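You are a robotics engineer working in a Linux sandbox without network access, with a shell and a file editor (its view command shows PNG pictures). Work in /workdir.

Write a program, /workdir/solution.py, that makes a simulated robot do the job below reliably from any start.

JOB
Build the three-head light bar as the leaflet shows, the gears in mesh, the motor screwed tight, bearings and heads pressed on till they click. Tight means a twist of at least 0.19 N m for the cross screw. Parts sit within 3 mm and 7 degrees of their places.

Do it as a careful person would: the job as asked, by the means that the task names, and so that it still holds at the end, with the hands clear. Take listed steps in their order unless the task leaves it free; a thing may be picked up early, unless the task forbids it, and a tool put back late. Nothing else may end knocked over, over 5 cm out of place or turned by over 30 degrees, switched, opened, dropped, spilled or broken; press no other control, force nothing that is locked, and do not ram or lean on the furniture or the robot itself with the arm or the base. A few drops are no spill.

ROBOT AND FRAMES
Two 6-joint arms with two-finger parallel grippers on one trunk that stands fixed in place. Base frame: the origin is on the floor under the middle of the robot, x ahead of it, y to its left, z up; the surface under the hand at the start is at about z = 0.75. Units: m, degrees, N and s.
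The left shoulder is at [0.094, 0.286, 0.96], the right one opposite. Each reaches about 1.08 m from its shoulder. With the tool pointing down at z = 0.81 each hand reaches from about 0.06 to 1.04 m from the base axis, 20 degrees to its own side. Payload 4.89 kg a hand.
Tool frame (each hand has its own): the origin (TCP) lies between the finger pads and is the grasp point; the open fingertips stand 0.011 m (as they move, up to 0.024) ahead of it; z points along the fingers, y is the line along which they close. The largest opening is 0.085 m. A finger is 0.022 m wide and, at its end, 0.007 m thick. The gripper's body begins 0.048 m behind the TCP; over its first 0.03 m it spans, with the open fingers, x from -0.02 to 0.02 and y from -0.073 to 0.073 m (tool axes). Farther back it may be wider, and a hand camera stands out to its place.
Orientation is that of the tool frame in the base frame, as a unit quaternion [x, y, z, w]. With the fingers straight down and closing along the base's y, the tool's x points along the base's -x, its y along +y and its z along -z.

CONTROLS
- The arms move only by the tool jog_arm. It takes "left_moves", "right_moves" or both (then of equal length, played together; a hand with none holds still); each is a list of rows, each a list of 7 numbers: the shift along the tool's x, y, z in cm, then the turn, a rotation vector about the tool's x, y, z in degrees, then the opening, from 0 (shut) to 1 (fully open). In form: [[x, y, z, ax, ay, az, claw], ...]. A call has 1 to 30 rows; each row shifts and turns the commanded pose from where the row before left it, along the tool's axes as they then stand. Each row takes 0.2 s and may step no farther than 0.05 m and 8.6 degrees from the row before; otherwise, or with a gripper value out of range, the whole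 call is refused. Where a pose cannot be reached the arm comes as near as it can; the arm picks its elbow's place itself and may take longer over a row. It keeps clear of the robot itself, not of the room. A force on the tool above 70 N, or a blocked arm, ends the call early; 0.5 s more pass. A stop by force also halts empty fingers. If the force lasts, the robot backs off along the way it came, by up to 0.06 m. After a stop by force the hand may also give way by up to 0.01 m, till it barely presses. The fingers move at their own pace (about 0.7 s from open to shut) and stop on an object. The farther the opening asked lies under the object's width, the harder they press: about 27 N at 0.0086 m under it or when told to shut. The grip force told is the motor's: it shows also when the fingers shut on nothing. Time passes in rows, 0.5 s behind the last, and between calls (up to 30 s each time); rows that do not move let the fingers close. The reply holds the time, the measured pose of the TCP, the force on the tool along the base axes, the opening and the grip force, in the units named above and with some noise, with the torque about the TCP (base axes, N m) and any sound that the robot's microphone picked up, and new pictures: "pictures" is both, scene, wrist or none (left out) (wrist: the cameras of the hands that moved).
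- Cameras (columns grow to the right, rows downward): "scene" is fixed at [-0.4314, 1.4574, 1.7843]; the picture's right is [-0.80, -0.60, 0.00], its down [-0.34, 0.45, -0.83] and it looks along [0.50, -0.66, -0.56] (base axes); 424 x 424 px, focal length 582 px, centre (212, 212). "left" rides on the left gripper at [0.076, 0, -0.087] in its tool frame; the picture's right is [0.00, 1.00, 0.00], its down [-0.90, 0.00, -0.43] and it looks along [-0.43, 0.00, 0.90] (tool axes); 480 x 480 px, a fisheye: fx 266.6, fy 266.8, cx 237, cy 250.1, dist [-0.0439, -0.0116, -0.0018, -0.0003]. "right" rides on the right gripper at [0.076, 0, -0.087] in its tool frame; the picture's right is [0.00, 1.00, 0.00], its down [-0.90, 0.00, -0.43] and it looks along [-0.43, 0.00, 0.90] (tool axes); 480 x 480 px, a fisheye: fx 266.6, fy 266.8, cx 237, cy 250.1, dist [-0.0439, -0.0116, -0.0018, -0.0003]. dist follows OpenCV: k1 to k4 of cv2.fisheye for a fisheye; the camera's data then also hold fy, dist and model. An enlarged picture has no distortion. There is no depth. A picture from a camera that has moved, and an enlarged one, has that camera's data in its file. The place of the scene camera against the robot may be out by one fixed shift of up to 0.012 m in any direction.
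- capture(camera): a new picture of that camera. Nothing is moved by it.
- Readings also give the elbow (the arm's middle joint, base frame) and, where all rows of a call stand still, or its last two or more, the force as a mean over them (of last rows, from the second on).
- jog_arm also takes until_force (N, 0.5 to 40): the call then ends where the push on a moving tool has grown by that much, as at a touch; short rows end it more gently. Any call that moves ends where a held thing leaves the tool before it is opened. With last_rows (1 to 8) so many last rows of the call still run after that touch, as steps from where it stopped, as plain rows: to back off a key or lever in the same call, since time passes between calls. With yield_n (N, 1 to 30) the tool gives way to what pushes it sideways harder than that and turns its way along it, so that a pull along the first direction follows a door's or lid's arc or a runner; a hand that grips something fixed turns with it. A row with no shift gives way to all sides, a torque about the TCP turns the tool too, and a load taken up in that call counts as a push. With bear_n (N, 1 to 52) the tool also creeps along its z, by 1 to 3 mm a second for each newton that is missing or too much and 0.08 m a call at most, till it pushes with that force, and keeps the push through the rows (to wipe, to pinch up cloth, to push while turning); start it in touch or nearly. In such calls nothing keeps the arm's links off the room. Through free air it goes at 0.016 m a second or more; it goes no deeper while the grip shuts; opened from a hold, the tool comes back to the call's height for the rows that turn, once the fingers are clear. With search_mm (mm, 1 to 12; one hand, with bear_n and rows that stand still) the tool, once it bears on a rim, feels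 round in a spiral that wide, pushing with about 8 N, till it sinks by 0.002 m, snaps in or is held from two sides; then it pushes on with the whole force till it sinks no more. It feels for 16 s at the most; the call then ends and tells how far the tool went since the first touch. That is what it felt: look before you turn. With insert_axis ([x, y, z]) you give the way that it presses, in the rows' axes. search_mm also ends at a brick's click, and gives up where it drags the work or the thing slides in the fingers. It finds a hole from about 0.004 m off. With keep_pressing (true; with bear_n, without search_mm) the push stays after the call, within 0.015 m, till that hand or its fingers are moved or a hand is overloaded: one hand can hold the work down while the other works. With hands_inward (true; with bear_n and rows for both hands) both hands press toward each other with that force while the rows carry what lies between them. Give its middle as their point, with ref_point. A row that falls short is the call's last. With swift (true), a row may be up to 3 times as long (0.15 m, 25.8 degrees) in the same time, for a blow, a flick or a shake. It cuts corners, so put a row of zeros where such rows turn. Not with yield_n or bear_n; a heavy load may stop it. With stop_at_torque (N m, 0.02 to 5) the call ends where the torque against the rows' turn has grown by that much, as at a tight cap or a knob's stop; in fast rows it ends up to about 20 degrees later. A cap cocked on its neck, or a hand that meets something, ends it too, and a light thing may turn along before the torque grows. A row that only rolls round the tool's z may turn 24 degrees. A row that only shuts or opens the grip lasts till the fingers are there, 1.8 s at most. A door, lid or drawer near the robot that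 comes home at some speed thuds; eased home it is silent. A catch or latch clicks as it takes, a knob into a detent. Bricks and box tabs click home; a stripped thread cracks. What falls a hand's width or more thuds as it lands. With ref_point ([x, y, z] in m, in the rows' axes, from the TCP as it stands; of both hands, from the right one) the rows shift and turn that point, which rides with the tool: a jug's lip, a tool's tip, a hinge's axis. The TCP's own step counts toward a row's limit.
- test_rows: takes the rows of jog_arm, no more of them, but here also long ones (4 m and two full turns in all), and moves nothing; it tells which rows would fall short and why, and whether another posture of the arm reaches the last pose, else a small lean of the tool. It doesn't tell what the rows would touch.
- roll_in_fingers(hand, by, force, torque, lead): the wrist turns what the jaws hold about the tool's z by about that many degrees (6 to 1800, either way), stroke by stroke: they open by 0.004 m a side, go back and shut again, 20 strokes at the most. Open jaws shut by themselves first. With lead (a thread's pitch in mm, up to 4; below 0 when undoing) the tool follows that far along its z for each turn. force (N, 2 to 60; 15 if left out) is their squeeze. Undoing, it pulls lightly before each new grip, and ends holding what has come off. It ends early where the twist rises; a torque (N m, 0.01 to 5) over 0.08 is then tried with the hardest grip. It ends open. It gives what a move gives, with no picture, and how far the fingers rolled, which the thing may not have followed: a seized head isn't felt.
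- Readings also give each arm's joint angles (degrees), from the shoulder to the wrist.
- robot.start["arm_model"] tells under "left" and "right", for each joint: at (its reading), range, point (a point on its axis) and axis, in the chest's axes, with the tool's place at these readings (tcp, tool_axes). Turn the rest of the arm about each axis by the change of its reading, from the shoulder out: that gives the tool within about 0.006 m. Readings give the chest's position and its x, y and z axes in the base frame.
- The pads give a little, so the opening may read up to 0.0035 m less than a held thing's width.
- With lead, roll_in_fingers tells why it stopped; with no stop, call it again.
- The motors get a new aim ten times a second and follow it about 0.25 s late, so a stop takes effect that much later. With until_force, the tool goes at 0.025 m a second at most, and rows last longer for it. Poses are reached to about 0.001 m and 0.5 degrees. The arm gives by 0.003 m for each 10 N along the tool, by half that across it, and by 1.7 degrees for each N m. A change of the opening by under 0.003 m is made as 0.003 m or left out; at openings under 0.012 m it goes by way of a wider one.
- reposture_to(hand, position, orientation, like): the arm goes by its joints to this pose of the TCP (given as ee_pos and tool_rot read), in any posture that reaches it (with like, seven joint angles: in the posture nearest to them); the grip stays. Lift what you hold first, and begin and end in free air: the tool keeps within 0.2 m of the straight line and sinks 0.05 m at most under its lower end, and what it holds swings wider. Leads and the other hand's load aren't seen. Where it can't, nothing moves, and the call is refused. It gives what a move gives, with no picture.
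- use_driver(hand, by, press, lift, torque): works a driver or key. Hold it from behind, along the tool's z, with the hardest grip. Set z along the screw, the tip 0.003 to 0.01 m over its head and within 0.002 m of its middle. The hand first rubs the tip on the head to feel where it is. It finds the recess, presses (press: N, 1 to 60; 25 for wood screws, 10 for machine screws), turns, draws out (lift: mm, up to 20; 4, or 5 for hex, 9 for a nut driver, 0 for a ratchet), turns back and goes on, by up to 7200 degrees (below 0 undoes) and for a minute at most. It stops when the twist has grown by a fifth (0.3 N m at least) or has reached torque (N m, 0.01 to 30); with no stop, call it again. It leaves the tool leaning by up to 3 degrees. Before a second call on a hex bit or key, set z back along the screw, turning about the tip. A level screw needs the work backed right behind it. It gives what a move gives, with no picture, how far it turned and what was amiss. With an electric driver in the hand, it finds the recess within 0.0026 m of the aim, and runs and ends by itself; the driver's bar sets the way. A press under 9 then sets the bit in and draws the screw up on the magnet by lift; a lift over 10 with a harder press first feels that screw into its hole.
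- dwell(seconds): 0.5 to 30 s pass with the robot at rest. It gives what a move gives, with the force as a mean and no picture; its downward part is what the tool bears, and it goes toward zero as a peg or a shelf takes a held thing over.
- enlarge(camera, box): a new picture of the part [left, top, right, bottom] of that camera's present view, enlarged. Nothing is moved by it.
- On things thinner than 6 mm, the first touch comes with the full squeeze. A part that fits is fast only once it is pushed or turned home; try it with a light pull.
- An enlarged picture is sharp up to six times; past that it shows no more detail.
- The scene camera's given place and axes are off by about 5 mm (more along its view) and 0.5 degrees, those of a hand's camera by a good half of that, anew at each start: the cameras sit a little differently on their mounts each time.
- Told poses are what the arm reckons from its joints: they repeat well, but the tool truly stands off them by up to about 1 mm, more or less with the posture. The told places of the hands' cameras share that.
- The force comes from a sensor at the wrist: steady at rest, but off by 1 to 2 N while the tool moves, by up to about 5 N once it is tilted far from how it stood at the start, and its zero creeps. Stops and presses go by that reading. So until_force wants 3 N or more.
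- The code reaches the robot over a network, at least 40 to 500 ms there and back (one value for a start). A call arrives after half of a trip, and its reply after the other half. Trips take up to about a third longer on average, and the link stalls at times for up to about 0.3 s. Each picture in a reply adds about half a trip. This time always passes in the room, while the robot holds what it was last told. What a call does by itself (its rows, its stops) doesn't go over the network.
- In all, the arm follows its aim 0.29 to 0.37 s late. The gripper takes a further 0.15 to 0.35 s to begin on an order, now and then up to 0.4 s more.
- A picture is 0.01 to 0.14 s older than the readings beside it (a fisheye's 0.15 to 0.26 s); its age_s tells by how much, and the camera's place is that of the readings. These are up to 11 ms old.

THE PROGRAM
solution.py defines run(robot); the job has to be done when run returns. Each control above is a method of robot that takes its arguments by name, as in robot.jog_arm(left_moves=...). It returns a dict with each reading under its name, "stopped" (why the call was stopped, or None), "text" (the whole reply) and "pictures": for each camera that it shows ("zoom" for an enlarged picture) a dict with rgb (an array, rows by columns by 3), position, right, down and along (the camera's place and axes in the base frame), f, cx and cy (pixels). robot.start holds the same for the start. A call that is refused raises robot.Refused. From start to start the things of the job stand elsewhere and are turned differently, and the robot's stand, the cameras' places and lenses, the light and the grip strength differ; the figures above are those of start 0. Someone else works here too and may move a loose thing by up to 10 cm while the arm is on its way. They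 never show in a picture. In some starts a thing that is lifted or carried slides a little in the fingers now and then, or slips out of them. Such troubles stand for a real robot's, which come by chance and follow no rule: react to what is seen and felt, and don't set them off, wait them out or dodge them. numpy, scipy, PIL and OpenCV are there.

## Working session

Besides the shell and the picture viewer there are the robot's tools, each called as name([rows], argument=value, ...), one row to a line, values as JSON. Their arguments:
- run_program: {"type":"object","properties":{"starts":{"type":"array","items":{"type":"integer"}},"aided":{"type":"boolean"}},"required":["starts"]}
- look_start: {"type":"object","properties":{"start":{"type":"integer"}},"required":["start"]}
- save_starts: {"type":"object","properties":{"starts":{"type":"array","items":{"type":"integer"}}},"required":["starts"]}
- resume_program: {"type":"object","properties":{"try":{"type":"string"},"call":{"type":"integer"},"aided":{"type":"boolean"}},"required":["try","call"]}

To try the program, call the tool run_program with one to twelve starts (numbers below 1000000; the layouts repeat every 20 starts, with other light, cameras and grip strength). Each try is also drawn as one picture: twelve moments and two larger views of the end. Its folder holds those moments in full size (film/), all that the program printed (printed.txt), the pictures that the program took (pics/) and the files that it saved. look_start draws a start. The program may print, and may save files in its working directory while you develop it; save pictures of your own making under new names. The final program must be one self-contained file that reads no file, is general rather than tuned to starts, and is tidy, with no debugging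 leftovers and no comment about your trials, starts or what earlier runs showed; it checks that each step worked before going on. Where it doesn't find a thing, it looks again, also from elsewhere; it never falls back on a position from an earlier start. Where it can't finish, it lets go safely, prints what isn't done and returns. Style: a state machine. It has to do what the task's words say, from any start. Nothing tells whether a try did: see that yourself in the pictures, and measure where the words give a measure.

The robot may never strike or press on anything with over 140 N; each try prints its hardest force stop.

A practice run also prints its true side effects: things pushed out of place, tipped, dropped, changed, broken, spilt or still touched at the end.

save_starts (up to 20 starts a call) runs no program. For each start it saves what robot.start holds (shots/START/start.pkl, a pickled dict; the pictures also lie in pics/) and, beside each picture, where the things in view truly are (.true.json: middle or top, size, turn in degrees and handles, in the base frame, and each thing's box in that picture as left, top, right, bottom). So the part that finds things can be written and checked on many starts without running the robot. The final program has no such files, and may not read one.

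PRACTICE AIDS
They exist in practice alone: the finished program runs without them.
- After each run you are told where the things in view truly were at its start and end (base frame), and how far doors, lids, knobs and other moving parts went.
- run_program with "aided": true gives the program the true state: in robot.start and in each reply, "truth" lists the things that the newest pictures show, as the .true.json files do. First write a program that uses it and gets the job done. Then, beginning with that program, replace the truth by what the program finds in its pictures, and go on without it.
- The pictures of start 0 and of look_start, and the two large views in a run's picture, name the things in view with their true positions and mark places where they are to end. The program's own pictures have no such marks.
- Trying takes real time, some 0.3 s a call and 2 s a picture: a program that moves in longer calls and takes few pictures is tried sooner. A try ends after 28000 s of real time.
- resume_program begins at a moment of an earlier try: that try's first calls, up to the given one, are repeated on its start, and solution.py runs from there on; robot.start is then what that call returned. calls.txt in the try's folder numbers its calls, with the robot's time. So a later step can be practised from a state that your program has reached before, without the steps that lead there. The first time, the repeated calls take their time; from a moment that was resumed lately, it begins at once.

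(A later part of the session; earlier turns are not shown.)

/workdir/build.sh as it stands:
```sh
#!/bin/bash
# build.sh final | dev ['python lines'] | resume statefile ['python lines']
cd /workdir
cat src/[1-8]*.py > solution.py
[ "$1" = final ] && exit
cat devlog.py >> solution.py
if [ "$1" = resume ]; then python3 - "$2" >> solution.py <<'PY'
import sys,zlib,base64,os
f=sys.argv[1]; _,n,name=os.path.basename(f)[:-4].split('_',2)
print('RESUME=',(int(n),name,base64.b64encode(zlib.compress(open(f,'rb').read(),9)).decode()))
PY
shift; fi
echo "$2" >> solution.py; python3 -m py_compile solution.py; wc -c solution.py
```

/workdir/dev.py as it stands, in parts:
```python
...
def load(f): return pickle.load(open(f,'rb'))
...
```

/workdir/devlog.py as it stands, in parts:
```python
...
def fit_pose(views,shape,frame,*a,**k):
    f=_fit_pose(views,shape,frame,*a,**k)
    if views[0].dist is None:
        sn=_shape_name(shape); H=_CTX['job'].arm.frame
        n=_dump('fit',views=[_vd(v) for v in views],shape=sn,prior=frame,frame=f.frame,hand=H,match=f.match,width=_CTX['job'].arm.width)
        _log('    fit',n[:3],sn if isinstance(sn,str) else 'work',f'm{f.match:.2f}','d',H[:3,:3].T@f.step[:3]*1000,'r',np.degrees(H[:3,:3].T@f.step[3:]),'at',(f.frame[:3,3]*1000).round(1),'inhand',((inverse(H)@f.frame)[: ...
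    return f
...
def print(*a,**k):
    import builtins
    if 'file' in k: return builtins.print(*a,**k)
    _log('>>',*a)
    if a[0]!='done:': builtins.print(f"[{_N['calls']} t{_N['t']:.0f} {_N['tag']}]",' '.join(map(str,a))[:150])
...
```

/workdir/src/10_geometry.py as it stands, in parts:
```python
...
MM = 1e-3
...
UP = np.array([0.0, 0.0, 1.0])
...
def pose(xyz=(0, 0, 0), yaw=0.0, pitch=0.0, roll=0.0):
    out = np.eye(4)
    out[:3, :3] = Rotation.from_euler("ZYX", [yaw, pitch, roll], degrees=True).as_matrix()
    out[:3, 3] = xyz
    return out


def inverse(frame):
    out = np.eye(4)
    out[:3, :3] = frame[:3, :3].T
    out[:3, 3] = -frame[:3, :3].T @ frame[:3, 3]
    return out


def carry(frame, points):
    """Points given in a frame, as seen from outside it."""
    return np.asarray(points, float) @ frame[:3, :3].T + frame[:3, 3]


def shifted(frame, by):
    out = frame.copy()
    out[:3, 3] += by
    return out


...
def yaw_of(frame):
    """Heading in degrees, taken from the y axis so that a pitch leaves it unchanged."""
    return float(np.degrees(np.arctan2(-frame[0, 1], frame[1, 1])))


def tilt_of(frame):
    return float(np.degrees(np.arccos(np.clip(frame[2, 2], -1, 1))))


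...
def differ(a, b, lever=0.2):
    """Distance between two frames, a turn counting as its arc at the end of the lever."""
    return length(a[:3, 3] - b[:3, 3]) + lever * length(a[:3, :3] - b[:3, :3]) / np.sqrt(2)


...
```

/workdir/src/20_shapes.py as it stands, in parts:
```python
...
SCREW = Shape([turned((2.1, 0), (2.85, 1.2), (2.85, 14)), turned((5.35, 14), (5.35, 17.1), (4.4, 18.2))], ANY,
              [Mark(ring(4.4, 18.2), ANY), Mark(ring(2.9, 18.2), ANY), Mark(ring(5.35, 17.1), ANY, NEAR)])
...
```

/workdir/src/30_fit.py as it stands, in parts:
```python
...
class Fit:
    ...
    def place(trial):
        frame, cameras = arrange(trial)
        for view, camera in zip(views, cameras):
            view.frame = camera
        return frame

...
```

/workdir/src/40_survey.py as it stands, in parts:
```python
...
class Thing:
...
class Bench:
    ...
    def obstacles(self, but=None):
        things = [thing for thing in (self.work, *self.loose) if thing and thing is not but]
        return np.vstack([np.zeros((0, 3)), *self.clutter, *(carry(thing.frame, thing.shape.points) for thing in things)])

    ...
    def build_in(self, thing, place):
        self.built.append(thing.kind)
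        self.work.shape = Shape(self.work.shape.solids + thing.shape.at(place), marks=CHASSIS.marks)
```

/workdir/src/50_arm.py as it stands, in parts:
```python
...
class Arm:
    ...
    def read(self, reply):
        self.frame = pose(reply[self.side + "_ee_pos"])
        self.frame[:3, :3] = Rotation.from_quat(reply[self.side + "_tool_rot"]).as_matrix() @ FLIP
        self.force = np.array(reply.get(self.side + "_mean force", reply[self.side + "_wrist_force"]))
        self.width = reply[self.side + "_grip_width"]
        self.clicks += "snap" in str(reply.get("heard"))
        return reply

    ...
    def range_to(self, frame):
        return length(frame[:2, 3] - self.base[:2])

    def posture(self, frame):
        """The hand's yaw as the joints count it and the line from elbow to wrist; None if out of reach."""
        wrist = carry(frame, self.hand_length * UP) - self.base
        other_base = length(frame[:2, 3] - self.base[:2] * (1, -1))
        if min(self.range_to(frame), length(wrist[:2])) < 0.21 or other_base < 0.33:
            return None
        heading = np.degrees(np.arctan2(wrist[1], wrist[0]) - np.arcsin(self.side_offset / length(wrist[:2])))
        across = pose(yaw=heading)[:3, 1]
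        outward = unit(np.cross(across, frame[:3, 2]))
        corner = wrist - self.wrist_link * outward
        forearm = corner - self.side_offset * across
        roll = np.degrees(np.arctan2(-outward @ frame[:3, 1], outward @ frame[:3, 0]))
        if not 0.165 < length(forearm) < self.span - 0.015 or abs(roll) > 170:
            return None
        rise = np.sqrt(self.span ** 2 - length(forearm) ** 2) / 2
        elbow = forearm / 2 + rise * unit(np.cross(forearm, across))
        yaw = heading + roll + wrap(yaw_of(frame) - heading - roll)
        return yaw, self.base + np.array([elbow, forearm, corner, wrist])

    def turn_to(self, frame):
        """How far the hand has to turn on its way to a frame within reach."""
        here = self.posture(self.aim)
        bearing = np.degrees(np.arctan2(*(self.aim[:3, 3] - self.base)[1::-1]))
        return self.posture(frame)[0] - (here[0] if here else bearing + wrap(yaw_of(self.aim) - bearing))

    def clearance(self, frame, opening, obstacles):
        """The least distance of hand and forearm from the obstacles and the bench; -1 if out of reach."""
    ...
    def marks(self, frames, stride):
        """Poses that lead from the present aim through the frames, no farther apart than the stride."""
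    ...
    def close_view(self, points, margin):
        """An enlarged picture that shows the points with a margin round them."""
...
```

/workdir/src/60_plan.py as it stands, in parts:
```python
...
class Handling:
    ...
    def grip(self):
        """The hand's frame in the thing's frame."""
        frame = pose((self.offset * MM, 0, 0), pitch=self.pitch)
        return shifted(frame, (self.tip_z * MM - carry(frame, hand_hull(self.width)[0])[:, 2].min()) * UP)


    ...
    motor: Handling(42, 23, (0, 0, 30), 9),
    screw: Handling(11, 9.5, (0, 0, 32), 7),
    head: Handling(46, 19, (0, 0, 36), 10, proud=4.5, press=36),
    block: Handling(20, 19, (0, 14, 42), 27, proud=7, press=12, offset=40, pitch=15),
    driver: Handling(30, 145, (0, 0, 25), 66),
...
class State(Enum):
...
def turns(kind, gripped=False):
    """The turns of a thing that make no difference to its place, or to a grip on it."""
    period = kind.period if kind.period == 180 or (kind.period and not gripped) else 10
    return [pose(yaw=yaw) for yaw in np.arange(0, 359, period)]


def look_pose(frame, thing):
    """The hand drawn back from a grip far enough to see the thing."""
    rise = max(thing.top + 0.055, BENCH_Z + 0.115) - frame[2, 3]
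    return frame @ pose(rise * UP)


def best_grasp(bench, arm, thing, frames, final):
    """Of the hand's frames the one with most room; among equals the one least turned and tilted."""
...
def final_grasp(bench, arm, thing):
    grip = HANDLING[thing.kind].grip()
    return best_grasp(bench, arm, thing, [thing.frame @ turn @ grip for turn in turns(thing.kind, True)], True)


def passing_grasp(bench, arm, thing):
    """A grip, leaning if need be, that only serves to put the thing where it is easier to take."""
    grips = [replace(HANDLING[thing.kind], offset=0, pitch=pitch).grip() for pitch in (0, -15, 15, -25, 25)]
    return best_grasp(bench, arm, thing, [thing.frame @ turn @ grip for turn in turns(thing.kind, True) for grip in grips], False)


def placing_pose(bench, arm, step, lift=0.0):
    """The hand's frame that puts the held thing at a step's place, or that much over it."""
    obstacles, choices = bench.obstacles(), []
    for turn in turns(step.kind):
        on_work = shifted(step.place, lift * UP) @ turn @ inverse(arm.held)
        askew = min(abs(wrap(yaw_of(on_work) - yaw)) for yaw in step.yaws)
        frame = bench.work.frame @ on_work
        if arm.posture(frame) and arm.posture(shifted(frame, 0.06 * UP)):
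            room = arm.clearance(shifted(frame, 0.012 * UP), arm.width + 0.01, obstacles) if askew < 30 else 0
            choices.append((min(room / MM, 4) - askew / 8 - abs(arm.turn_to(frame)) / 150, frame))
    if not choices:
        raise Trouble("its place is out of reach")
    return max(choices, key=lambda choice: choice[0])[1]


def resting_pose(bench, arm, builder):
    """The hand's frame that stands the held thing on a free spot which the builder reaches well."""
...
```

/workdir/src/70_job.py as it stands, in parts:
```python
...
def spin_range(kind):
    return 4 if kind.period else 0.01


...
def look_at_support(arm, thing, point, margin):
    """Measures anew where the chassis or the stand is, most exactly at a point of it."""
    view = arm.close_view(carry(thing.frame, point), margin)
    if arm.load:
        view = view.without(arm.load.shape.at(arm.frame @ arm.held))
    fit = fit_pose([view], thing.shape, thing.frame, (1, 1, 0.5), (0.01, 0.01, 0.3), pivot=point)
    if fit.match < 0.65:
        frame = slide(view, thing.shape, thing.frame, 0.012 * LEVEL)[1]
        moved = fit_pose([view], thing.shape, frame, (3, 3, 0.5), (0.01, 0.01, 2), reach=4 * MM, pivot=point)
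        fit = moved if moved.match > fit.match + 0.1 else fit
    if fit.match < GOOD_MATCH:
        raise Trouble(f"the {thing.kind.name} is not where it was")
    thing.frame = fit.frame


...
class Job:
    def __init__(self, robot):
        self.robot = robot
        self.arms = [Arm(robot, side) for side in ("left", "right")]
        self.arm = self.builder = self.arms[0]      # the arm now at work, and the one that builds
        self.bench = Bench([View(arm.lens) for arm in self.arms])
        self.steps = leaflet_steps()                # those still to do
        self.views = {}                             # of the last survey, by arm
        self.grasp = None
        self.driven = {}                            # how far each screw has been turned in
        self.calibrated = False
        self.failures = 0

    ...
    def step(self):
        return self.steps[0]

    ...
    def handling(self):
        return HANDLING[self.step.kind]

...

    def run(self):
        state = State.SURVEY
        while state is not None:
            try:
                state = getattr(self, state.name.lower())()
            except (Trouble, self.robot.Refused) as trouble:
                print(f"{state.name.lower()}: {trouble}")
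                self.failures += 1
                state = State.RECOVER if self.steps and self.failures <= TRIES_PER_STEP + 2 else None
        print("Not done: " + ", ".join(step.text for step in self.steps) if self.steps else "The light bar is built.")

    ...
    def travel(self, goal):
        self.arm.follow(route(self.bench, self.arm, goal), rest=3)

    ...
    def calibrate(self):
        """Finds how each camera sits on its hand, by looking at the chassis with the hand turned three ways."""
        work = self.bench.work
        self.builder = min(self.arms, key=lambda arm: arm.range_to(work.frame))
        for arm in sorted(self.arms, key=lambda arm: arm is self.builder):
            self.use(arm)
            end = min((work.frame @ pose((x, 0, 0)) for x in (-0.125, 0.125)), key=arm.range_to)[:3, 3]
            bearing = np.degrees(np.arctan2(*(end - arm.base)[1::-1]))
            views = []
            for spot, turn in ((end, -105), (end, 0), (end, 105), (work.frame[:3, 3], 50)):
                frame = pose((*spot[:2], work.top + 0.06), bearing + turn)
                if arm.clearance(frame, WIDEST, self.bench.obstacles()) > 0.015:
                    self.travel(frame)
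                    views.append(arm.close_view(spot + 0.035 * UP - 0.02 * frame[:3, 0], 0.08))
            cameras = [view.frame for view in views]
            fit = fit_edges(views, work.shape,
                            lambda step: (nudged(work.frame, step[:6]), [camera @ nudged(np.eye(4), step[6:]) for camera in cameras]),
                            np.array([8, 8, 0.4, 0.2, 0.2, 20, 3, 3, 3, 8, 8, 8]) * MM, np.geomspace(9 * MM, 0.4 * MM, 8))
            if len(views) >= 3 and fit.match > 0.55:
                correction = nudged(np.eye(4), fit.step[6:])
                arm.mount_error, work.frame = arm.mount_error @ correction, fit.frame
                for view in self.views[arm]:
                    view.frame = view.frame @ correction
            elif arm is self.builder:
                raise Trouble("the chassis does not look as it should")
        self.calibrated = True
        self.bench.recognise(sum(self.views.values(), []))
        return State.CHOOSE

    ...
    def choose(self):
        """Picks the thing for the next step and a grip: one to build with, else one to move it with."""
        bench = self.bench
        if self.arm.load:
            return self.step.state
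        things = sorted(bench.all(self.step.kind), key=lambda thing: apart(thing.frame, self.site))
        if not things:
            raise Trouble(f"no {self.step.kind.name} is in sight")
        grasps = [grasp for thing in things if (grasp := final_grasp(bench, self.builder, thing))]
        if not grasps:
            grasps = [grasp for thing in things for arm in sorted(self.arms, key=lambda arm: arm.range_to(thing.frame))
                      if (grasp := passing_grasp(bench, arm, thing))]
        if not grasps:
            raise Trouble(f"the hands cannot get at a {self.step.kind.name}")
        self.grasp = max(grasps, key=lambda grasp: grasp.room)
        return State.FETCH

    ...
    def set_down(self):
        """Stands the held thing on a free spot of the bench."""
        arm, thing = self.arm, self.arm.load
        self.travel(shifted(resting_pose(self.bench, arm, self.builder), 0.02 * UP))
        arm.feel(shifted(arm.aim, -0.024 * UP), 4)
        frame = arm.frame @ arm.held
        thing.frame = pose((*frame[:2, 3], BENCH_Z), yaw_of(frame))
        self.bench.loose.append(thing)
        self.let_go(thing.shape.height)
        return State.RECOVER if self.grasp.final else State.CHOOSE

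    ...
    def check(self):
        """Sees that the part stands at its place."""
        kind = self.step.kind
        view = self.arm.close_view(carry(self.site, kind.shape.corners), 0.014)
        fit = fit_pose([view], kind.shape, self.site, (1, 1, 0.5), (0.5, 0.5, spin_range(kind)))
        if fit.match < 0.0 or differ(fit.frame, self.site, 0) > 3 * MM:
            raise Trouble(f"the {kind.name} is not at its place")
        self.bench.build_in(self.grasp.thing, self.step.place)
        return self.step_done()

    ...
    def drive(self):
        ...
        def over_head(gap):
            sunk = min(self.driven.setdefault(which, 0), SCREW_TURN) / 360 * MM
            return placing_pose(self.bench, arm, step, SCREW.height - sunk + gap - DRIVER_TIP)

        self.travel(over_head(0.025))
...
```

```bash
cd /workdir && cat > tmp/t17.py <<'EOF'
exec(open('/workdir/dev.py').read())
KN={k.name:k for k in (*SOUGHT,driver)}
def mkjob(s):
    S=load(f'shots/{s}/start.pkl')
    class R: start=S; Refused=KeyError
    J=Job(R); B=J.bench
    B.low,B.high,fr,lo,B.clutter=load(f'tmp/bench{s}.pkl'); B.work=Thing(chassis,fr); B.loose=[Thing(KN[n],f) for n,f in lo]
    J.rows=0; J.top=0
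    for arm in J.arms:
        def follow(frames,stride=.045,rest=0,arm=arm):
            m=arm.marks(frames,stride); J.rows+=len(m); J.top=max(f[2,3] for f in m)
            bad=[f for f in m if not arm.posture(f)]
            if bad: print('   UNREACH',len(bad),bad[0][:3,3],yaw_of(bad[0]))
            arm.aim=arm.frame=frames[-1]; arm.width=arm.opening
        arm.follow=follow
    return J
if __name__=='__main__':
  for s in map(int,sys.argv[1:]):
    J=mkjob(s); B=J.bench; t0=time.time(); line=[]
    while J.steps:
        st=J.step; w=J.handling.width*MM
        try:
            if J.choose()==State.FETCH:
                g=J.grasp; J.use(g.arm); arm=g.arm; arm.opening=g.opening; J.travel(look_pose(g.frame,g.thing)); arm.opening=w
                arm.follow([shifted(g.frame,.03*UP)]); B.loose.remove(g.thing); arm.load,arm.held=g.thing,inverse(g.frame)@g.thing.frame
                if g.room<.0059 or not g.final: line.append(f'{st.text}:{arm.side[0]} room{g.room*1000:.1f} tilt{tilt_of(g.frame):.0f}'+('' if g.final else ' PASS'))
                if not g.final:
                    f=resting_pose(B,arm,J.builder); J.travel(f); g.thing.frame=f@arm.held; B.loose.append(g.thing); arm.load=None; continue
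            if st.state==State.STOW: J.travel(shifted(arm.load.frame@inverse(arm.held),.09*UP)); B.loose.append(arm.load); arm.load=None
            else:
                f=placing_pose(B,arm,st,0.04 if st.kind is driver else 0); J.travel(shifted(f,.03*UP))
                c=arm.clearance(shifted(f,J.handling.proud*MM*UP),w+.01,B.obstacles())
                if c<.003: line.append(f'[{st.text} c{c*1000:.1f} y{yaw_of(inverse(B.work.frame)@f):.0f}]')
                if st.kind is not driver: B.build_in(arm.load,st.place); arm.load=None
        except Trouble as t: line.append(f'{st.text} TROUBLE {t}'); arm.load=None
        J.steps.pop(0)
    print(s,J.rows,round(time.time()-t0),*line)
EOF
python3 tmp/t17.py 0 1 2 3 4 5 6 7 8 9
```

```text
0 649 11 [bearing 1 c2.9 y90] [bearing 2 c2.9 y90] [bearing 3 c2.9 y90] [screw 1 c2.4 y90] [screw 2 c2.4 y90] [end block 1 c0.2 y90] [end block 2 c1.1 y90]
1 768 15 [bearing 1 c2.9 y90] bearing 2:l room6.0 tilt15 PASS [bearing 2 c2.9 y90] bearing 3:l room6.0 tilt15 PASS [bearing 3 c2.9 y90] motor 1:l room6.0 tilt15 PASS [screw 1 c2.4 y90] screw 2:l room5.7 tilt0 [screw 2 c2.4 y90] head 3:r room6.0 tilt0 PASS [end block 1 c0.2 y90] end block 2 TROUBLE the hands cannot get at a end block
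2 727 11 [bearing 1 c2.9 y90] [bearing 2 c2.9 y90] [bearing 3 c2.9 y90] [screw 1 c2.4 y90] [screw 2 c2.4 y90] head 3:r room6.0 tilt0 PASS [end block 1 c0.2 y90] [end block 2 c1.1 y90]
3 1173 14 [bearing 1 c2.9 y90] [bearing 2 c2.9 y90] [bearing 3 c2.9 y90] [screw 1 c2.4 y-90] screw 2:r room6.0 tilt0 PASS [screw 2 c2.4 y90] screw 1 run down:r room6.0 tilt0 PASS head 3:r room6.0 tilt0 PASS end block 1:r room6.0 tilt0 PASS [end block 1 c0.2 y90] end block 2:r room6.0 tilt0 PASS [end block 2 c1.1 y90]
4 628 12 [bearing 1 c2.9 y90] [bearing 2 c2.9 y90] [bearing 3 c2.9 y90] [screw 1 c2.4 y90] [screw 2 c2.4 y90] [end block 1 c0.2 y90] [end block 2 c1.1 y90]
5 739 13 [bearing 1 c2.9 y90] [bearing 2 c2.9 y90] [bearing 3 c2.9 y90] [screw 1 c2.4 y-90] [screw 2 c2.4 y90] head 3:r room6.0 tilt0 PASS [end block 1 c0.2 y90] [end block 2 c1.1 y90]
6 892 13 [bearing 1 c2.9 y90] [bearing 2 c2.9 y90] [bearing 3 c2.9 y90] [screw 1 c2.4 y-90] [screw 2 c2.4 y-90] screw 1 run down:r room6.0 tilt0 PASS head 3:r room6.0 tilt0 PASS [end block 1 c0.2 y90] [end block 2 c1.1 y90]
7 608 12 [bearing 1 c2.9 y-90] [bearing 2 c2.9 y-90] [bearing 3 c2.9 y-90] [screw 1 c2.4 y-90] [screw 2 c2.4 y-90] [end block 1 c0.2 y-90] [end block 2 c0.8 y-90]
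8 652 12 [bearing 1 c2.9 y90] [bearing 2 c2.9 y90] [bearing 3 c2.9 y90] [screw 1 c2.4 y90] [screw 2 c2.4 y90] [end block 1 c0.2 y90] [end block 2 c1.1 y90]
9 655 12 [bearing 1 c2.9 y90] [bearing 2 c2.9 y90] [bearing 3 c2.9 y90] [screw 1 c2.4 y90] [screw 2 c2.4 y90] [end block 1 c0.2 y90] end block 2:l room3.5 tilt15 [end block 2 c0.8 y-90]
```

```bash
cd /workdir && cat > tmp/t18.py <<'EOF'
exec(open('/workdir/tmp/t17.py').read().split("if __name__")[0])
J=mkjob(0); B=J.bench; B.loose=[]; arm=J.arms[0]
for st in J.steps[:-2]:
    if st.kind is not driver: B.build_in(Thing(st.kind,pose()),st.place)
ob=B.obstacles(); ob=ob[ob[:,2]>.785]
for pitch in (0,10,15,20,30,45,55):
    out=[]
    for off in (20,25,30,35,40,44):
        h=replace(HANDLING[block],offset=off,pitch=pitch,tip_z=26)
        hp=replace(h,width=12,tip_z=36)
        out.append('|'.join(f"{arm.clearance(B.work.frame@st.place@hh.grip(),o,ob)*1000:4.1f}" for st in J.steps[-2:] for hh,o in ((h,.026),(hp,.012))))
    print(pitch,*out,sep='   ')
EOF
python3 tmp/t18.py
```

```text
0   -14.6|-8.0|-18.0|-17.6   -11.3|-8.0|-15.8|-15.3   -6.3|-5.6|-11.0|-10.7   -2.3|-0.6|-6.0|-5.7   -2.3| 4.4|-1.0|-0.8   -2.3| 7.4| 3.0| 3.2
10   -10.9|-6.3|-10.2|-9.8   -6.4|-5.4|-6.2|-5.6   -2.3|-2.0|-1.6|-1.3   -1.6| 2.6| 3.0| 2.8   -0.7| 6.0| 6.1| 6.0    0.0| 7.7| 9.0| 8.8
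15   -9.1|-5.5|-7.1|-6.3   -4.7|-4.2|-2.8|-2.5   -2.4|-0.6| 1.7| 1.5   -1.3| 4.0| 5.9| 5.1   -0.0| 5.8| 6.7| 9.0    1.0| 7.1| 8.9|11.7
20   -7.1|-4.8|-4.2|-3.8   -3.7|-3.1| 0.4|-0.6   -2.6| 0.9| 0.9| 3.2   -1.1| 4.5| 4.8| 7.4    0.6| 5.8| 6.6| 8.1    2.0| 7.1| 7.1|11.5
30   -6.2|-3.5|-2.3|-0.2   -4.6|-0.3| 0.4| 3.4   -3.2| 3.6| 0.4| 7.1   -1.0| 4.5| 2.4| 7.6    1.5| 4.5| 6.3| 8.2    2.8| 5.8| 6.6|10.2
45   -7.7| 0.2|-2.8| 4.2   -6.2| 2.7|-1.1| 4.3   -3.6| 4.5| 0.4| 7.4   -0.9| 4.5| 1.1| 7.6    1.5| 4.5| 4.0| 9.3    2.8| 4.5| 6.4|11.2
55   -31.3|-24.6|-2.8| 4.2   -33.3|-27.0|-1.5| 4.2   -35.5|-28.9| 0.4| 7.1   -37.4|-30.7| 0.9| 7.4   -39.2|-32.9| 3.6| 8.8   -40.7|-34.6| 6.4|12.0
```

```bash
cd /workdir && python3 - <<'EOF'
def sub(p,*pairs):
    s=open(p).read()
    for a,b in pairs:
        assert a in s,a
        s=s.replace(a,b)
    open(p,'w').write(s)
open('/workdir/tmp/ed.py','w').write('''def sub(p,*pairs):
    p=__import__('glob').glob(f'/workdir/src/{p}*.py')[0] if isinstance(p,int) else p
    s=open(p).read()
    for a,b in pairs:
        assert a in s,a
        s=s.replace(a,b)
    open(p,'w').write(s)
def between(p,start,end,text):
    p=__import__('glob').glob(f'/workdir/src/{p}*.py')[0] if isinstance(p,int) else p
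    s=open(p).read(); a=s.index(start); b=s.index(end,a+1) if end else len(s)
    open(p,'w').write(s[:a]+text+s[b:])
''')
exec(open('/workdir/tmp/ed.py').read())
sub(50,("self.span - 0.015","self.span - 0.006"),
('''    def posture(self, frame):''','''    def bearing_to(self, frame):
        return float(np.degrees(np.arctan2(*(frame[:3, 3] - self.base)[1::-1])))

    def posture(self, frame):'''),
('''        here = self.posture(self.aim)
        bearing = np.degrees(np.arctan2(*(self.aim[:3, 3] - self.base)[1::-1]))
''','''        here, bearing = self.posture(self.aim), self.bearing_to(self.aim)
'''))
sub(60,("screw: Handling(11, 9.5, (0, 0, 32), 7)","screw: Handling(11, 9.5, (0, 0, 38), 13.5, proud=6.5)"),("56.4","49.9"),("offset=40","offset=38"),
('''    grips = [replace(HANDLING[thing.kind], offset=0, pitch=pitch).grip() for pitch in (0, -15, 15, -25, 25)]
    return best_grasp(bench, arm, thing, [thing.frame @ turn @ grip for turn in turns(thing.kind, True) for grip in grips], False)
''','''    handling = HANDLING[thing.kind]
    for tip_z in (handling.tip_z, thing.shape.height / MM - 8):
        grips = [replace(handling, tip_z=tip_z, offset=0, pitch=pitch).grip() for pitch in (0, -15, 15, -25, 25)]
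        grasp = best_grasp(bench, arm, thing, [thing.frame @ turn @ grip for turn in turns(thing.kind, True) for grip in grips], False)
        if grasp:
            return grasp
    return None


def can_build(bench, arm, step):
    """Whether the arm reaches a step's place and some way over it."""
    site = bench.work.frame @ step.place
    over = site[:3, 3] + (HANDLING[step.kind].grip()[2, 3] + 0.075) * UP
    return arm.posture(pose(over, arm.bearing_to(site))) is not None
'''),
("arm.posture(shifted(frame, 0.06 * UP)):","arm.posture(shifted(frame, 0.03 * UP)):"))
sub(70,("self.arm = self.builder = self.arms[0]      # the arm now at work, and the one that builds","self.arm = self.arms[0]                     # the one now at work"),
('''    def run(self):''','''    def arms_near(self, frame):
        return sorted(self.arms, key=lambda arm: arm.range_to(frame))

    def run(self):'''),
('''        self.builder = min(self.arms, key=lambda arm: arm.range_to(work.frame))
        for arm in sorted(self.arms, key=lambda arm: arm is self.builder):
''','''        nearer, farther = self.arms_near(work.frame)
        for arm in (farther, nearer):
'''),
('''key=arm.range_to)[:3, 3]
            bearing = np.degrees(np.arctan2(*(end - arm.base)[1::-1]))
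''','''key=arm.range_to)
'''),
("(work.frame[:3, 3], 50)","(work.frame, 50)"),("pose((*spot[:2], work.top + 0.06), bearing + turn)","pose((*spot[:2, 3], work.top + 0.06), arm.bearing_to(spot) + turn)"),
("arm.close_view(spot + 0.035","arm.close_view(spot[:3, 3] + 0.035"),("elif arm is self.builder","elif arm is nearer"),
('''        grasps = [grasp for thing in things if (grasp := final_grasp(bench, self.builder, thing))]
        if not grasps:
            grasps = [grasp for thing in things for arm in sorted(self.arms, key=lambda arm: arm.range_to(thing.frame))
''','''        builders = [arm for arm in self.arms_near(self.site) if can_build(bench, arm, self.step)]
        grasps = [grasp for arm in builders for thing in things if (grasp := final_grasp(bench, arm, thing))]
        if not grasps:
            grasps = [grasp for thing in things for arm in self.arms_near(thing.frame)
'''),
("resting_pose(self.bench, arm, self.builder)","resting_pose(self.bench, arm, self.arms_near(self.site)[0])"),
('''        kind = self.step.kind
        view = self.arm.close_view(carry(self.site, kind.shape.corners), 0.014)
        fit = fit_pose([view], kind.shape, self.site, (1, 1, 0.5), (0.5, 0.5, spin_range(kind)))
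        if fit.match < 0.0 or differ(fit.frame, self.site, 0) > 3 * MM:
''','''        kind = self.step.kind
        site = shifted(self.site, (0 if self.handling.press else self.handling.proud) * MM * UP)
        view = self.arm.close_view(carry(site, kind.shape.corners), 0.014)
        fit = fit_pose([view], kind.shape, site, (1, 1, 0.5), (0.5, 0.5, spin_range(kind)))
        if fit.match < 0.0 or differ(fit.frame, site, 0) > 3 * MM:
'''),
('''            sunk = min(self.driven.setdefault(which, 0), SCREW_TURN) / 360 * MM
            return placing_pose(self.bench, arm, step, SCREW.height - sunk + gap - DRIVER_TIP)
''','''            proud = max(SCREW_TURN - self.driven.setdefault(which, 0), 0) / 360 * MM
            return placing_pose(self.bench, arm, step, SCREW.height + proud + gap - DRIVER_TIP)
'''),
("(1, 1, 0.5), (0.01, 0.01, 0.3), pivot=point)","(1.5, 1.5, 0.7), (0.01, 0.01, 0.3), pivot=point)"))
sub('/workdir/tmp/t17.py',("J.builder","J.arms_near(J.site)[0]"),("if c<.003:","if c<.002:"),("or not g.final:","or not g.final or arm.side=='right':"))
EOF
python3 tmp/t17.py 1 3 6; ./build.sh dev "STOP='bearing 2'"
```

```text
1 813 18 bearing 2:l room6.0 tilt15 PASS bearing 3:l room6.0 tilt15 PASS bearing 3:r room6.0 tilt0 motor 1:l room6.0 tilt15 PASS screw 2:l room5.7 tilt0 head 3:r room6.0 tilt0 [end block 1 c0.1 y90] end block 2 TROUBLE the hands cannot get at a end block
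3 805 13 idler 2:r room6.0 tilt0 screw 2:r room6.0 tilt0 screw 1 run down:r room6.0 tilt0 head 2:r room6.0 tilt0 head 3:r room6.0 tilt0 end block 1:r room6.0 tilt15 [end block 1 c0.1 y90] end block 2:r room3.2 tilt15 [end block 2 c1.0 y-90]
6 919 15 idler 2:r room6.0 tilt0 screw 1 run down:r room6.0 tilt0 head 3:r room6.0 tilt0 [end block 1 c0.1 y90] end block 2:r room6.0 tilt15 [end block 2 c0.5 y90]
77763 solution.py
```

```bash
cd /workdir && ls && wc -l src/*.py && cat build.sh && cat src/10_geometry.py src/20_shapes.py
```

```text
__pycache__
build.sh
dev.py
devlog.py
exp1.py
exp_common.py
lib0.py
mont.py
pics
runs
shots
show.sh
solution.py
src
start0
tmp
  159 src/10_geometry.py
  149 src/20_shapes.py
  164 src/30_fit.py
  264 src/40_survey.py
  186 src/50_arm.py
  223 src/60_plan.py
  381 src/70_job.py
 1526 total
#!/bin/bash
# build.sh final | dev ['python lines'] | resume statefile ['python lines']
cd /workdir
cat src/[1-8]*.py > solution.py
[ "$1" = final ] && exit
cat devlog.py >> solution.py
if [ "$1" = resume ]; then python3 - "$2" >> solution.py <<'PY'
import sys,zlib,base64,os
f=sys.argv[1]; _,n,name=os.path.basename(f)[:-4].split('_',2)
print('RESUME=',(int(n),name,base64.b64encode(zlib.compress(open(f,'rb').read(),9)).decode()))
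PY
shift; fi
echo "$2" >> solution.py; python3 -m py_compile solution.py; wc -c solution.py
"""Builds the three-head light bar in the order of the leaflet.

Frames: a pose is a 4x4 matrix. A part's frame has its origin in the middle of its foot and z up.
The "hand frame" is the tool frame turned half round its y axis, so that it lies along the base
axes when the fingers point straight down; the hand's camera then sits on its -x side.
"""
import copy
import itertools
from dataclasses import dataclass, field, replace
from enum import Enum, auto
from functools import cached_property, lru_cache

import cv2
import numpy as np
from scipy import ndimage
from scipy.spatial import ConvexHull, cKDTree
from scipy.spatial.transform import Rotation

MM = 1e-3
BENCH_Z = 0.75
UP = np.array([0.0, 0.0, 1.0])
LEVEL = np.eye(2, 3)


class Trouble(Exception):
    """A step did not go as planned."""


# ---------------------------------------------------------------------------------------------
# Geometry
# ---------------------------------------------------------------------------------------------

def pose(xyz=(0, 0, 0), yaw=0.0, pitch=0.0, roll=0.0):
    out = np.eye(4)
    out[:3, :3] = Rotation.from_euler("ZYX", [yaw, pitch, roll], degrees=True).as_matrix()
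    out[:3, 3] = xyz
    return out


def inverse(frame):
    out = np.eye(4)
    out[:3, :3] = frame[:3, :3].T
    out[:3, 3] = -frame[:3, :3].T @ frame[:3, 3]
    return out


def carry(frame, points):
    """Points given in a frame, as seen from outside it."""
    return np.asarray(points, float) @ frame[:3, :3].T + frame[:3, 3]


def shifted(frame, by):
    out = frame.copy()
    out[:3, 3] += by
    return out


def nudged(frame, step, pivot=(0, 0, 0)):
    """The frame turned by step[3:] (radians) about a point of its own and shifted by step[:3]."""
    out = np.eye(4)
    out[:3, :3] = Rotation.from_rotvec(step[3:]).as_matrix() @ frame[:3, :3]
    out[:3, 3] = carry(frame, pivot) + step[:3] - out[:3, :3] @ np.asarray(pivot, float)
    return out


def yaw_of(frame):
    """Heading in degrees, taken from the y axis so that a pitch leaves it unchanged."""
    return float(np.degrees(np.arctan2(-frame[0, 1], frame[1, 1])))


def tilt_of(frame):
    return float(np.degrees(np.arccos(np.clip(frame[2, 2], -1, 1))))


def wrap(angle, period=360.0):
    return (angle + period / 2) % period - period / 2


def length(vector):
    return float(np.linalg.norm(vector))


def unit(vectors):
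    return vectors / (np.linalg.norm(vectors, axis=-1, keepdims=True) + 1e-12)


def apart(a, b):
    """Level distance between the origins of two frames."""
    return length(a[:2, 3] - b[:2, 3])


def differ(a, b, lever=0.2):
    """Distance between two frames, a turn counting as its arc at the end of the lever."""
    return length(a[:3, 3] - b[:3, 3]) + lever * length(a[:3, :3] - b[:3, :3]) / np.sqrt(2)


class View:
    """A picture with its camera. The camera's frame has x to the right, y down and z ahead."""

    def __init__(self, picture, frame=None):
        self.picture = picture
        self.frame = self.told_frame(picture) if frame is None else frame
        self.focal = np.array([picture["f"], picture.get("fy", picture["f"])])
        self.centre = np.array([picture["cx"], picture["cy"]]) - 0.5
        self.dist = picture["dist"] if picture.get("model") == "fisheye" else None
        self.size = picture["rgb"].shape[0]
        self.hidden = np.zeros((self.size, self.size), np.uint8)

    @staticmethod
    def told_frame(picture):
        out = np.eye(4)
        axes = np.array([picture["right"], picture["down"], picture["along"]]).T
        out[:3, :3] = Rotation.from_matrix(axes).as_matrix()
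        out[:3, 3] = picture["position"]
        return out

    @property
    def eye(self):
        return self.frame[:3, 3]

    def smooth(self, sigma):
        return cv2.GaussianBlur(self.picture["rgb"].astype(np.float32), (0, 0), sigma)

    def _bend(self, angle):
        return 1 + np.polyval([*self.dist[::-1], 0], angle ** 2)

    def project(self, points):
        local = (points - self.eye) @ self.frame[:3, :3]
        if self.dist is None:
            flat = local[..., :2] / np.maximum(local[..., 2:], 5 * MM)
        else:
            off = np.linalg.norm(local[..., :2], axis=-1, keepdims=True) + 1e-12
            angle = np.minimum(np.arctan2(off, local[..., 2:]), 1.5)
            flat = local[..., :2] / off * angle * self._bend(angle)
        return flat * self.focal + self.centre

    def pixels_per_metre(self, point):
        return self.focal[0] / length(point - self.eye)

    def fill(self, mask, solids):
        """Paints convex solids, given by their corners, into a mask of the picture's size."""
        for corners in solids:
            hull = cv2.convexHull(np.clip(self.project(corners), -4000, 4000).astype(np.float32))
            cv2.fillConvexPoly(mask, np.round(hull * 16).astype(np.int32), 1, shift=4)
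        return mask

    def without(self, solids):
        """The same view, with what these solids cover left out."""
        view = copy.copy(self)
        view.hidden = self.fill(self.hidden.copy(), solids)
        return view


def sample(image, pixels, how=cv2.INTER_LINEAR, outside=0):
    """The image's values at an array of (column, row) places."""
    pixels = np.asarray(pixels, np.float32)
    if pixels.ndim == 2:
        return sample(image, pixels[None], how, outside)[0]
    return cv2.remap(image, pixels[..., 0], pixels[..., 1], how, borderValue=outside)


# ---------------------------------------------------------------------------------------------
# What the things look like: unions of convex solids, with marks on their faces (sizes in mm)
# ---------------------------------------------------------------------------------------------

# How the colour inside an edge differs from the colour outside it.
ANY = np.zeros(3)
BRIGHT = np.array([0.6, 0.5, 0.6])
DARK = -BRIGHT
RED = np.array([0.7, -0.6, -0.6])
YELLOW = np.array([1.0, 0.0, -1.0])
BLUE = np.array([-0.5, -0.7, 1.0])
NEAR, FAR = 1, -1


def ring(radius, z, at=(0, 0), count=48):
    angle = np.arange(count) * 2 * np.pi / count
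    return np.c_[at[0] + radius * np.cos(angle), at[1] + radius * np.sin(angle), np.full(count, z)] * MM


def turned(*profile, at=(0, 0), count=48):
    """A convex body of revolution from (radius, z) pairs."""
    return np.vstack([ring(radius, z, at, count) for radius, z in profile])


def mirrored(quarter, z):
    """An anticlockwise outline from its corners in the first quadrant, in short pieces since a
    fisheye bends long ones."""
    q = np.array(quarter, float)
    corners = np.vstack([q, q[::-1] * (-1, 1), -q, q[::-1] * (1, -1)])
    flat = np.vstack([np.linspace(a, b, 1 + int(length(b - a) / 50), endpoint=False)
                      for a, b in zip(corners, np.roll(corners, -1, 0))])
    return np.c_[flat, np.full(len(flat), z)] * MM


def prism(quarter, low, high):
    return np.vstack([mirrored(quarter, low), mirrored(quarter, high)])


def box(xs, ys, zs):
    return np.array(list(itertools.product(xs, ys, zs)), float) * MM


def teeth(count, root, tip, low, high):
    """Gear teeth, the first along x, with a ridge on top and below."""
    tooth = np.vstack([box([root - 0.3], (-1.75, 1.75), (low + 2, high - 2)),
                       box([tip], (-0.6, 0.6), (low + 2, high - 2)),
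                       box((root - 0.3, tip), (-0.25, 0.25), (low, high))])
    return [carry(pose(yaw=360 * k / count), tooth) for k in range(count)]


@dataclass
class Mark:
    """An anticlockwise level loop, seen from above: all of it, or only its NEAR or FAR side."""
    loop: np.ndarray
    cue: np.ndarray
    side: int = 0


@dataclass
class Shape:
    solids: list
    outline: object = None                      # colour cue of the outline; None leaves it unused
    marks: list = field(default_factory=list)

    def __post_init__(self):
        self.corners = np.vstack(self.solids)
        self.height = self.corners[:, 2].max()
        self.radius = np.linalg.norm(self.corners[:, :2], axis=1).max()
        self.middle = np.array([0, 0, self.height / 2])
        self.reach = np.linalg.norm(self.corners - self.middle, axis=1).max()

    def at(self, frame):
        return [carry(frame, corners) for corners in self.solids]

    @cached_property
    def points(self):
        """Points some 3 mm apart all over its faces."""
        points = [self.corners]
        for solid in self.solids:
            for triangle in solid[ConvexHull(solid).simplices]:
                count = 1 + int(np.ptp(triangle, axis=0).max() / (3 * MM))
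                low, high = np.triu_indices(count + 1)
                points.append(np.c_[low, high - low, count - high] @ triangle / count)
        points = np.vstack(points)
        return points[np.unique(np.round(points / (3 * MM)) @ (1, 1e3, 1e6), return_index=True)[1]]


SEATS_X = (-85.0, 18.0, 121.0)
IDLERS_X = (-33.5, 69.5)
MOTOR_X = -129.0
POSTS = ((MOTOR_X, -37.0), (MOTOR_X, 37.0))
ENDS_X = (-173.5, 173.5)
PINS = tuple(itertools.product(ENDS_X, (-30.0, 30.0)))

CHASSIS = Shape(
    [prism([(183.7, 52.2)], 0, 7), prism([(162.6, 50)], 7, 33), prism([(162.6, 52)], 7, 30)]
    + [turned((16.3, 33), (16.3, 37), at=(x, 0)) for x in SEATS_X]
    + [turned((8, 33), (8, 45), at=(x, 0)) for x in IDLERS_X]
    + [turned((4, 45), (4, 67), at=(x, 0)) for x in IDLERS_X]
    + [turned((4.2, 33), (4.2, 63.4), at=at) for at in POSTS]
    + [turned((3, 7), (3, 21.5), at=at) for at in PINS],
    marks=[Mark(mirrored([(162.6, 50)], 33), BRIGHT)]
    + [Mark(ring(16.25, 36.2, (x, 0)), ANY) for x in SEATS_X]
    + [Mark(ring(7.85, 45, (x, 0)), YELLOW) for x in IDLERS_X]
    + [Mark(ring(7.9, 33.3, (x, 0)), YELLOW, NEAR) for x in IDLERS_X]
    + [Mark(ring(2.75, 67, (x, 0)), BRIGHT) for x in IDLERS_X]
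    + [Mark(ring(2.75, 62.7, at), DARK) for at in POSTS])
BEARING = Shape(
    [turned((13, 0), (13, 11.4), (12.4, 12))],
    marks=[Mark(ring(10.75, 12.1), RED), Mark(ring(7.8, 12.1), -RED), Mark(ring(5.2, 11), DARK)])
SPINDLE = Shape(
    [turned((5, 0), (5, 10)), turned((25.5, 10), (25.5, 18)), turned((10.4, 18), (10.4, 59.3), (9.6, 60)),
     turned((7.9, 60), (7.9, 68.7), (6.5, 70))] + teeth(22, 25.5, 30.6, 10, 18), DARK)
IDLER = Shape(
    [turned((20.5, 0), (20.5, 8)), turned((10.3, 8), (10.3, 19.4), (9.7, 20))] + teeth(18, 20.5, 25.6, 0, 8),
    YELLOW, [Mark(ring(4.3, 20), DARK)])
SLEEVE = Shape([turned((8.05, 0), (8.05, 26.1), (7.45, 26.7))], BRIGHT, [Mark(ring(4.55, 25.6), DARK)])
MOTOR = Shape(
    [prism([(21, 16), (16, 21)], 18.7, 45), prism([(21, 21.5), (9.1, 46.1)], 14.7, 18.7), turned((13, 0), (13, 14.7))],
    ANY, [Mark(ring(7.95, 45), DARK), Mark(ring(4.05, 45), BRIGHT)] + [Mark(ring(4.55, 18.7, (0, y)), ANY) for _, y in POSTS])
SCREW = Shape([turned((2.1, 0), (2.85, 1.2), (2.85, 14)), turned((5.35, 14), (5.35, 17.1), (4.4, 18.2))], ANY,
              [Mark(ring(4.4, 18.2), ANY), Mark(ring(2.9, 18.2), ANY), Mark(ring(5.35, 17.1), ANY, NEAR)])
HEAD = Shape(
    [turned((17, 0), (23, 6), (23, 38.8), (21.8, 40))], DARK,
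    [Mark(ring(19.4, 40), BRIGHT, NEAR), Mark(ring(19.0, 37.7), BRIGHT, FAR)]
    + [Mark(ring(23.1, z), DARK, NEAR) for z in (13, 18)] + [Mark(ring(23.3, z), BRIGHT, NEAR) for z in (11.1, 16.1)])
BLOCK = Shape([prism([(52, 8.5), (50.5, 10)], 0, 36)], DARK)
HANDLE = Shape([turned((9, 92), (12.2, 94.5), (12.2, 99), (11, 113)),
                turned((11, 113), (15, 140), (15, 181.5), (11.2, 194.5), (9.5, 196))], BLUE)
STAND = Shape([prism([(35, 51.5)], 0, 70)], None, [Mark(mirrored([(35, 51.5)], 70), ANY), Mark(ring(5, 70), DARK)])
LONG_RACK = Shape([prism([(26, 102.5)], 0, 16)], RED)
SHORT_RACK = Shape([prism([(20, 45)], 0, 16)], RED)


def finger_reach(opening):
    """How far the fingertips stand ahead of the TCP."""
    return np.sqrt(0.0572 ** 2 - (opening / 2 - 0.0057) ** 2) - 0.0331


def hand_shape(opening):
    half, tip = opening / 2 / MM, -finger_reach(opening) / MM
    finger = [box((-11, 11), (half, half + 7), (tip, tip + 37.5)),
              box((-7.5, 7.5), (half + 7, half + 13), (tip + 6.5, tip + 43)),
              np.vstack([box((-14, 14), (half + 4, half + 31), [tip + 39]), box((-18, 18), (12, 68), (70, 88))])]
    return Shape(finger + [solid * (1, -1, 1) for solid in finger]
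                 + [box((-20, 20), (-40, 40), (48, 100)), turned((39, 100), (43, 190), count=12),
                    box((30, 55), (-15, 15), (82, 130)), box((-97, -38), (-13, 13), (80, 130))])
```

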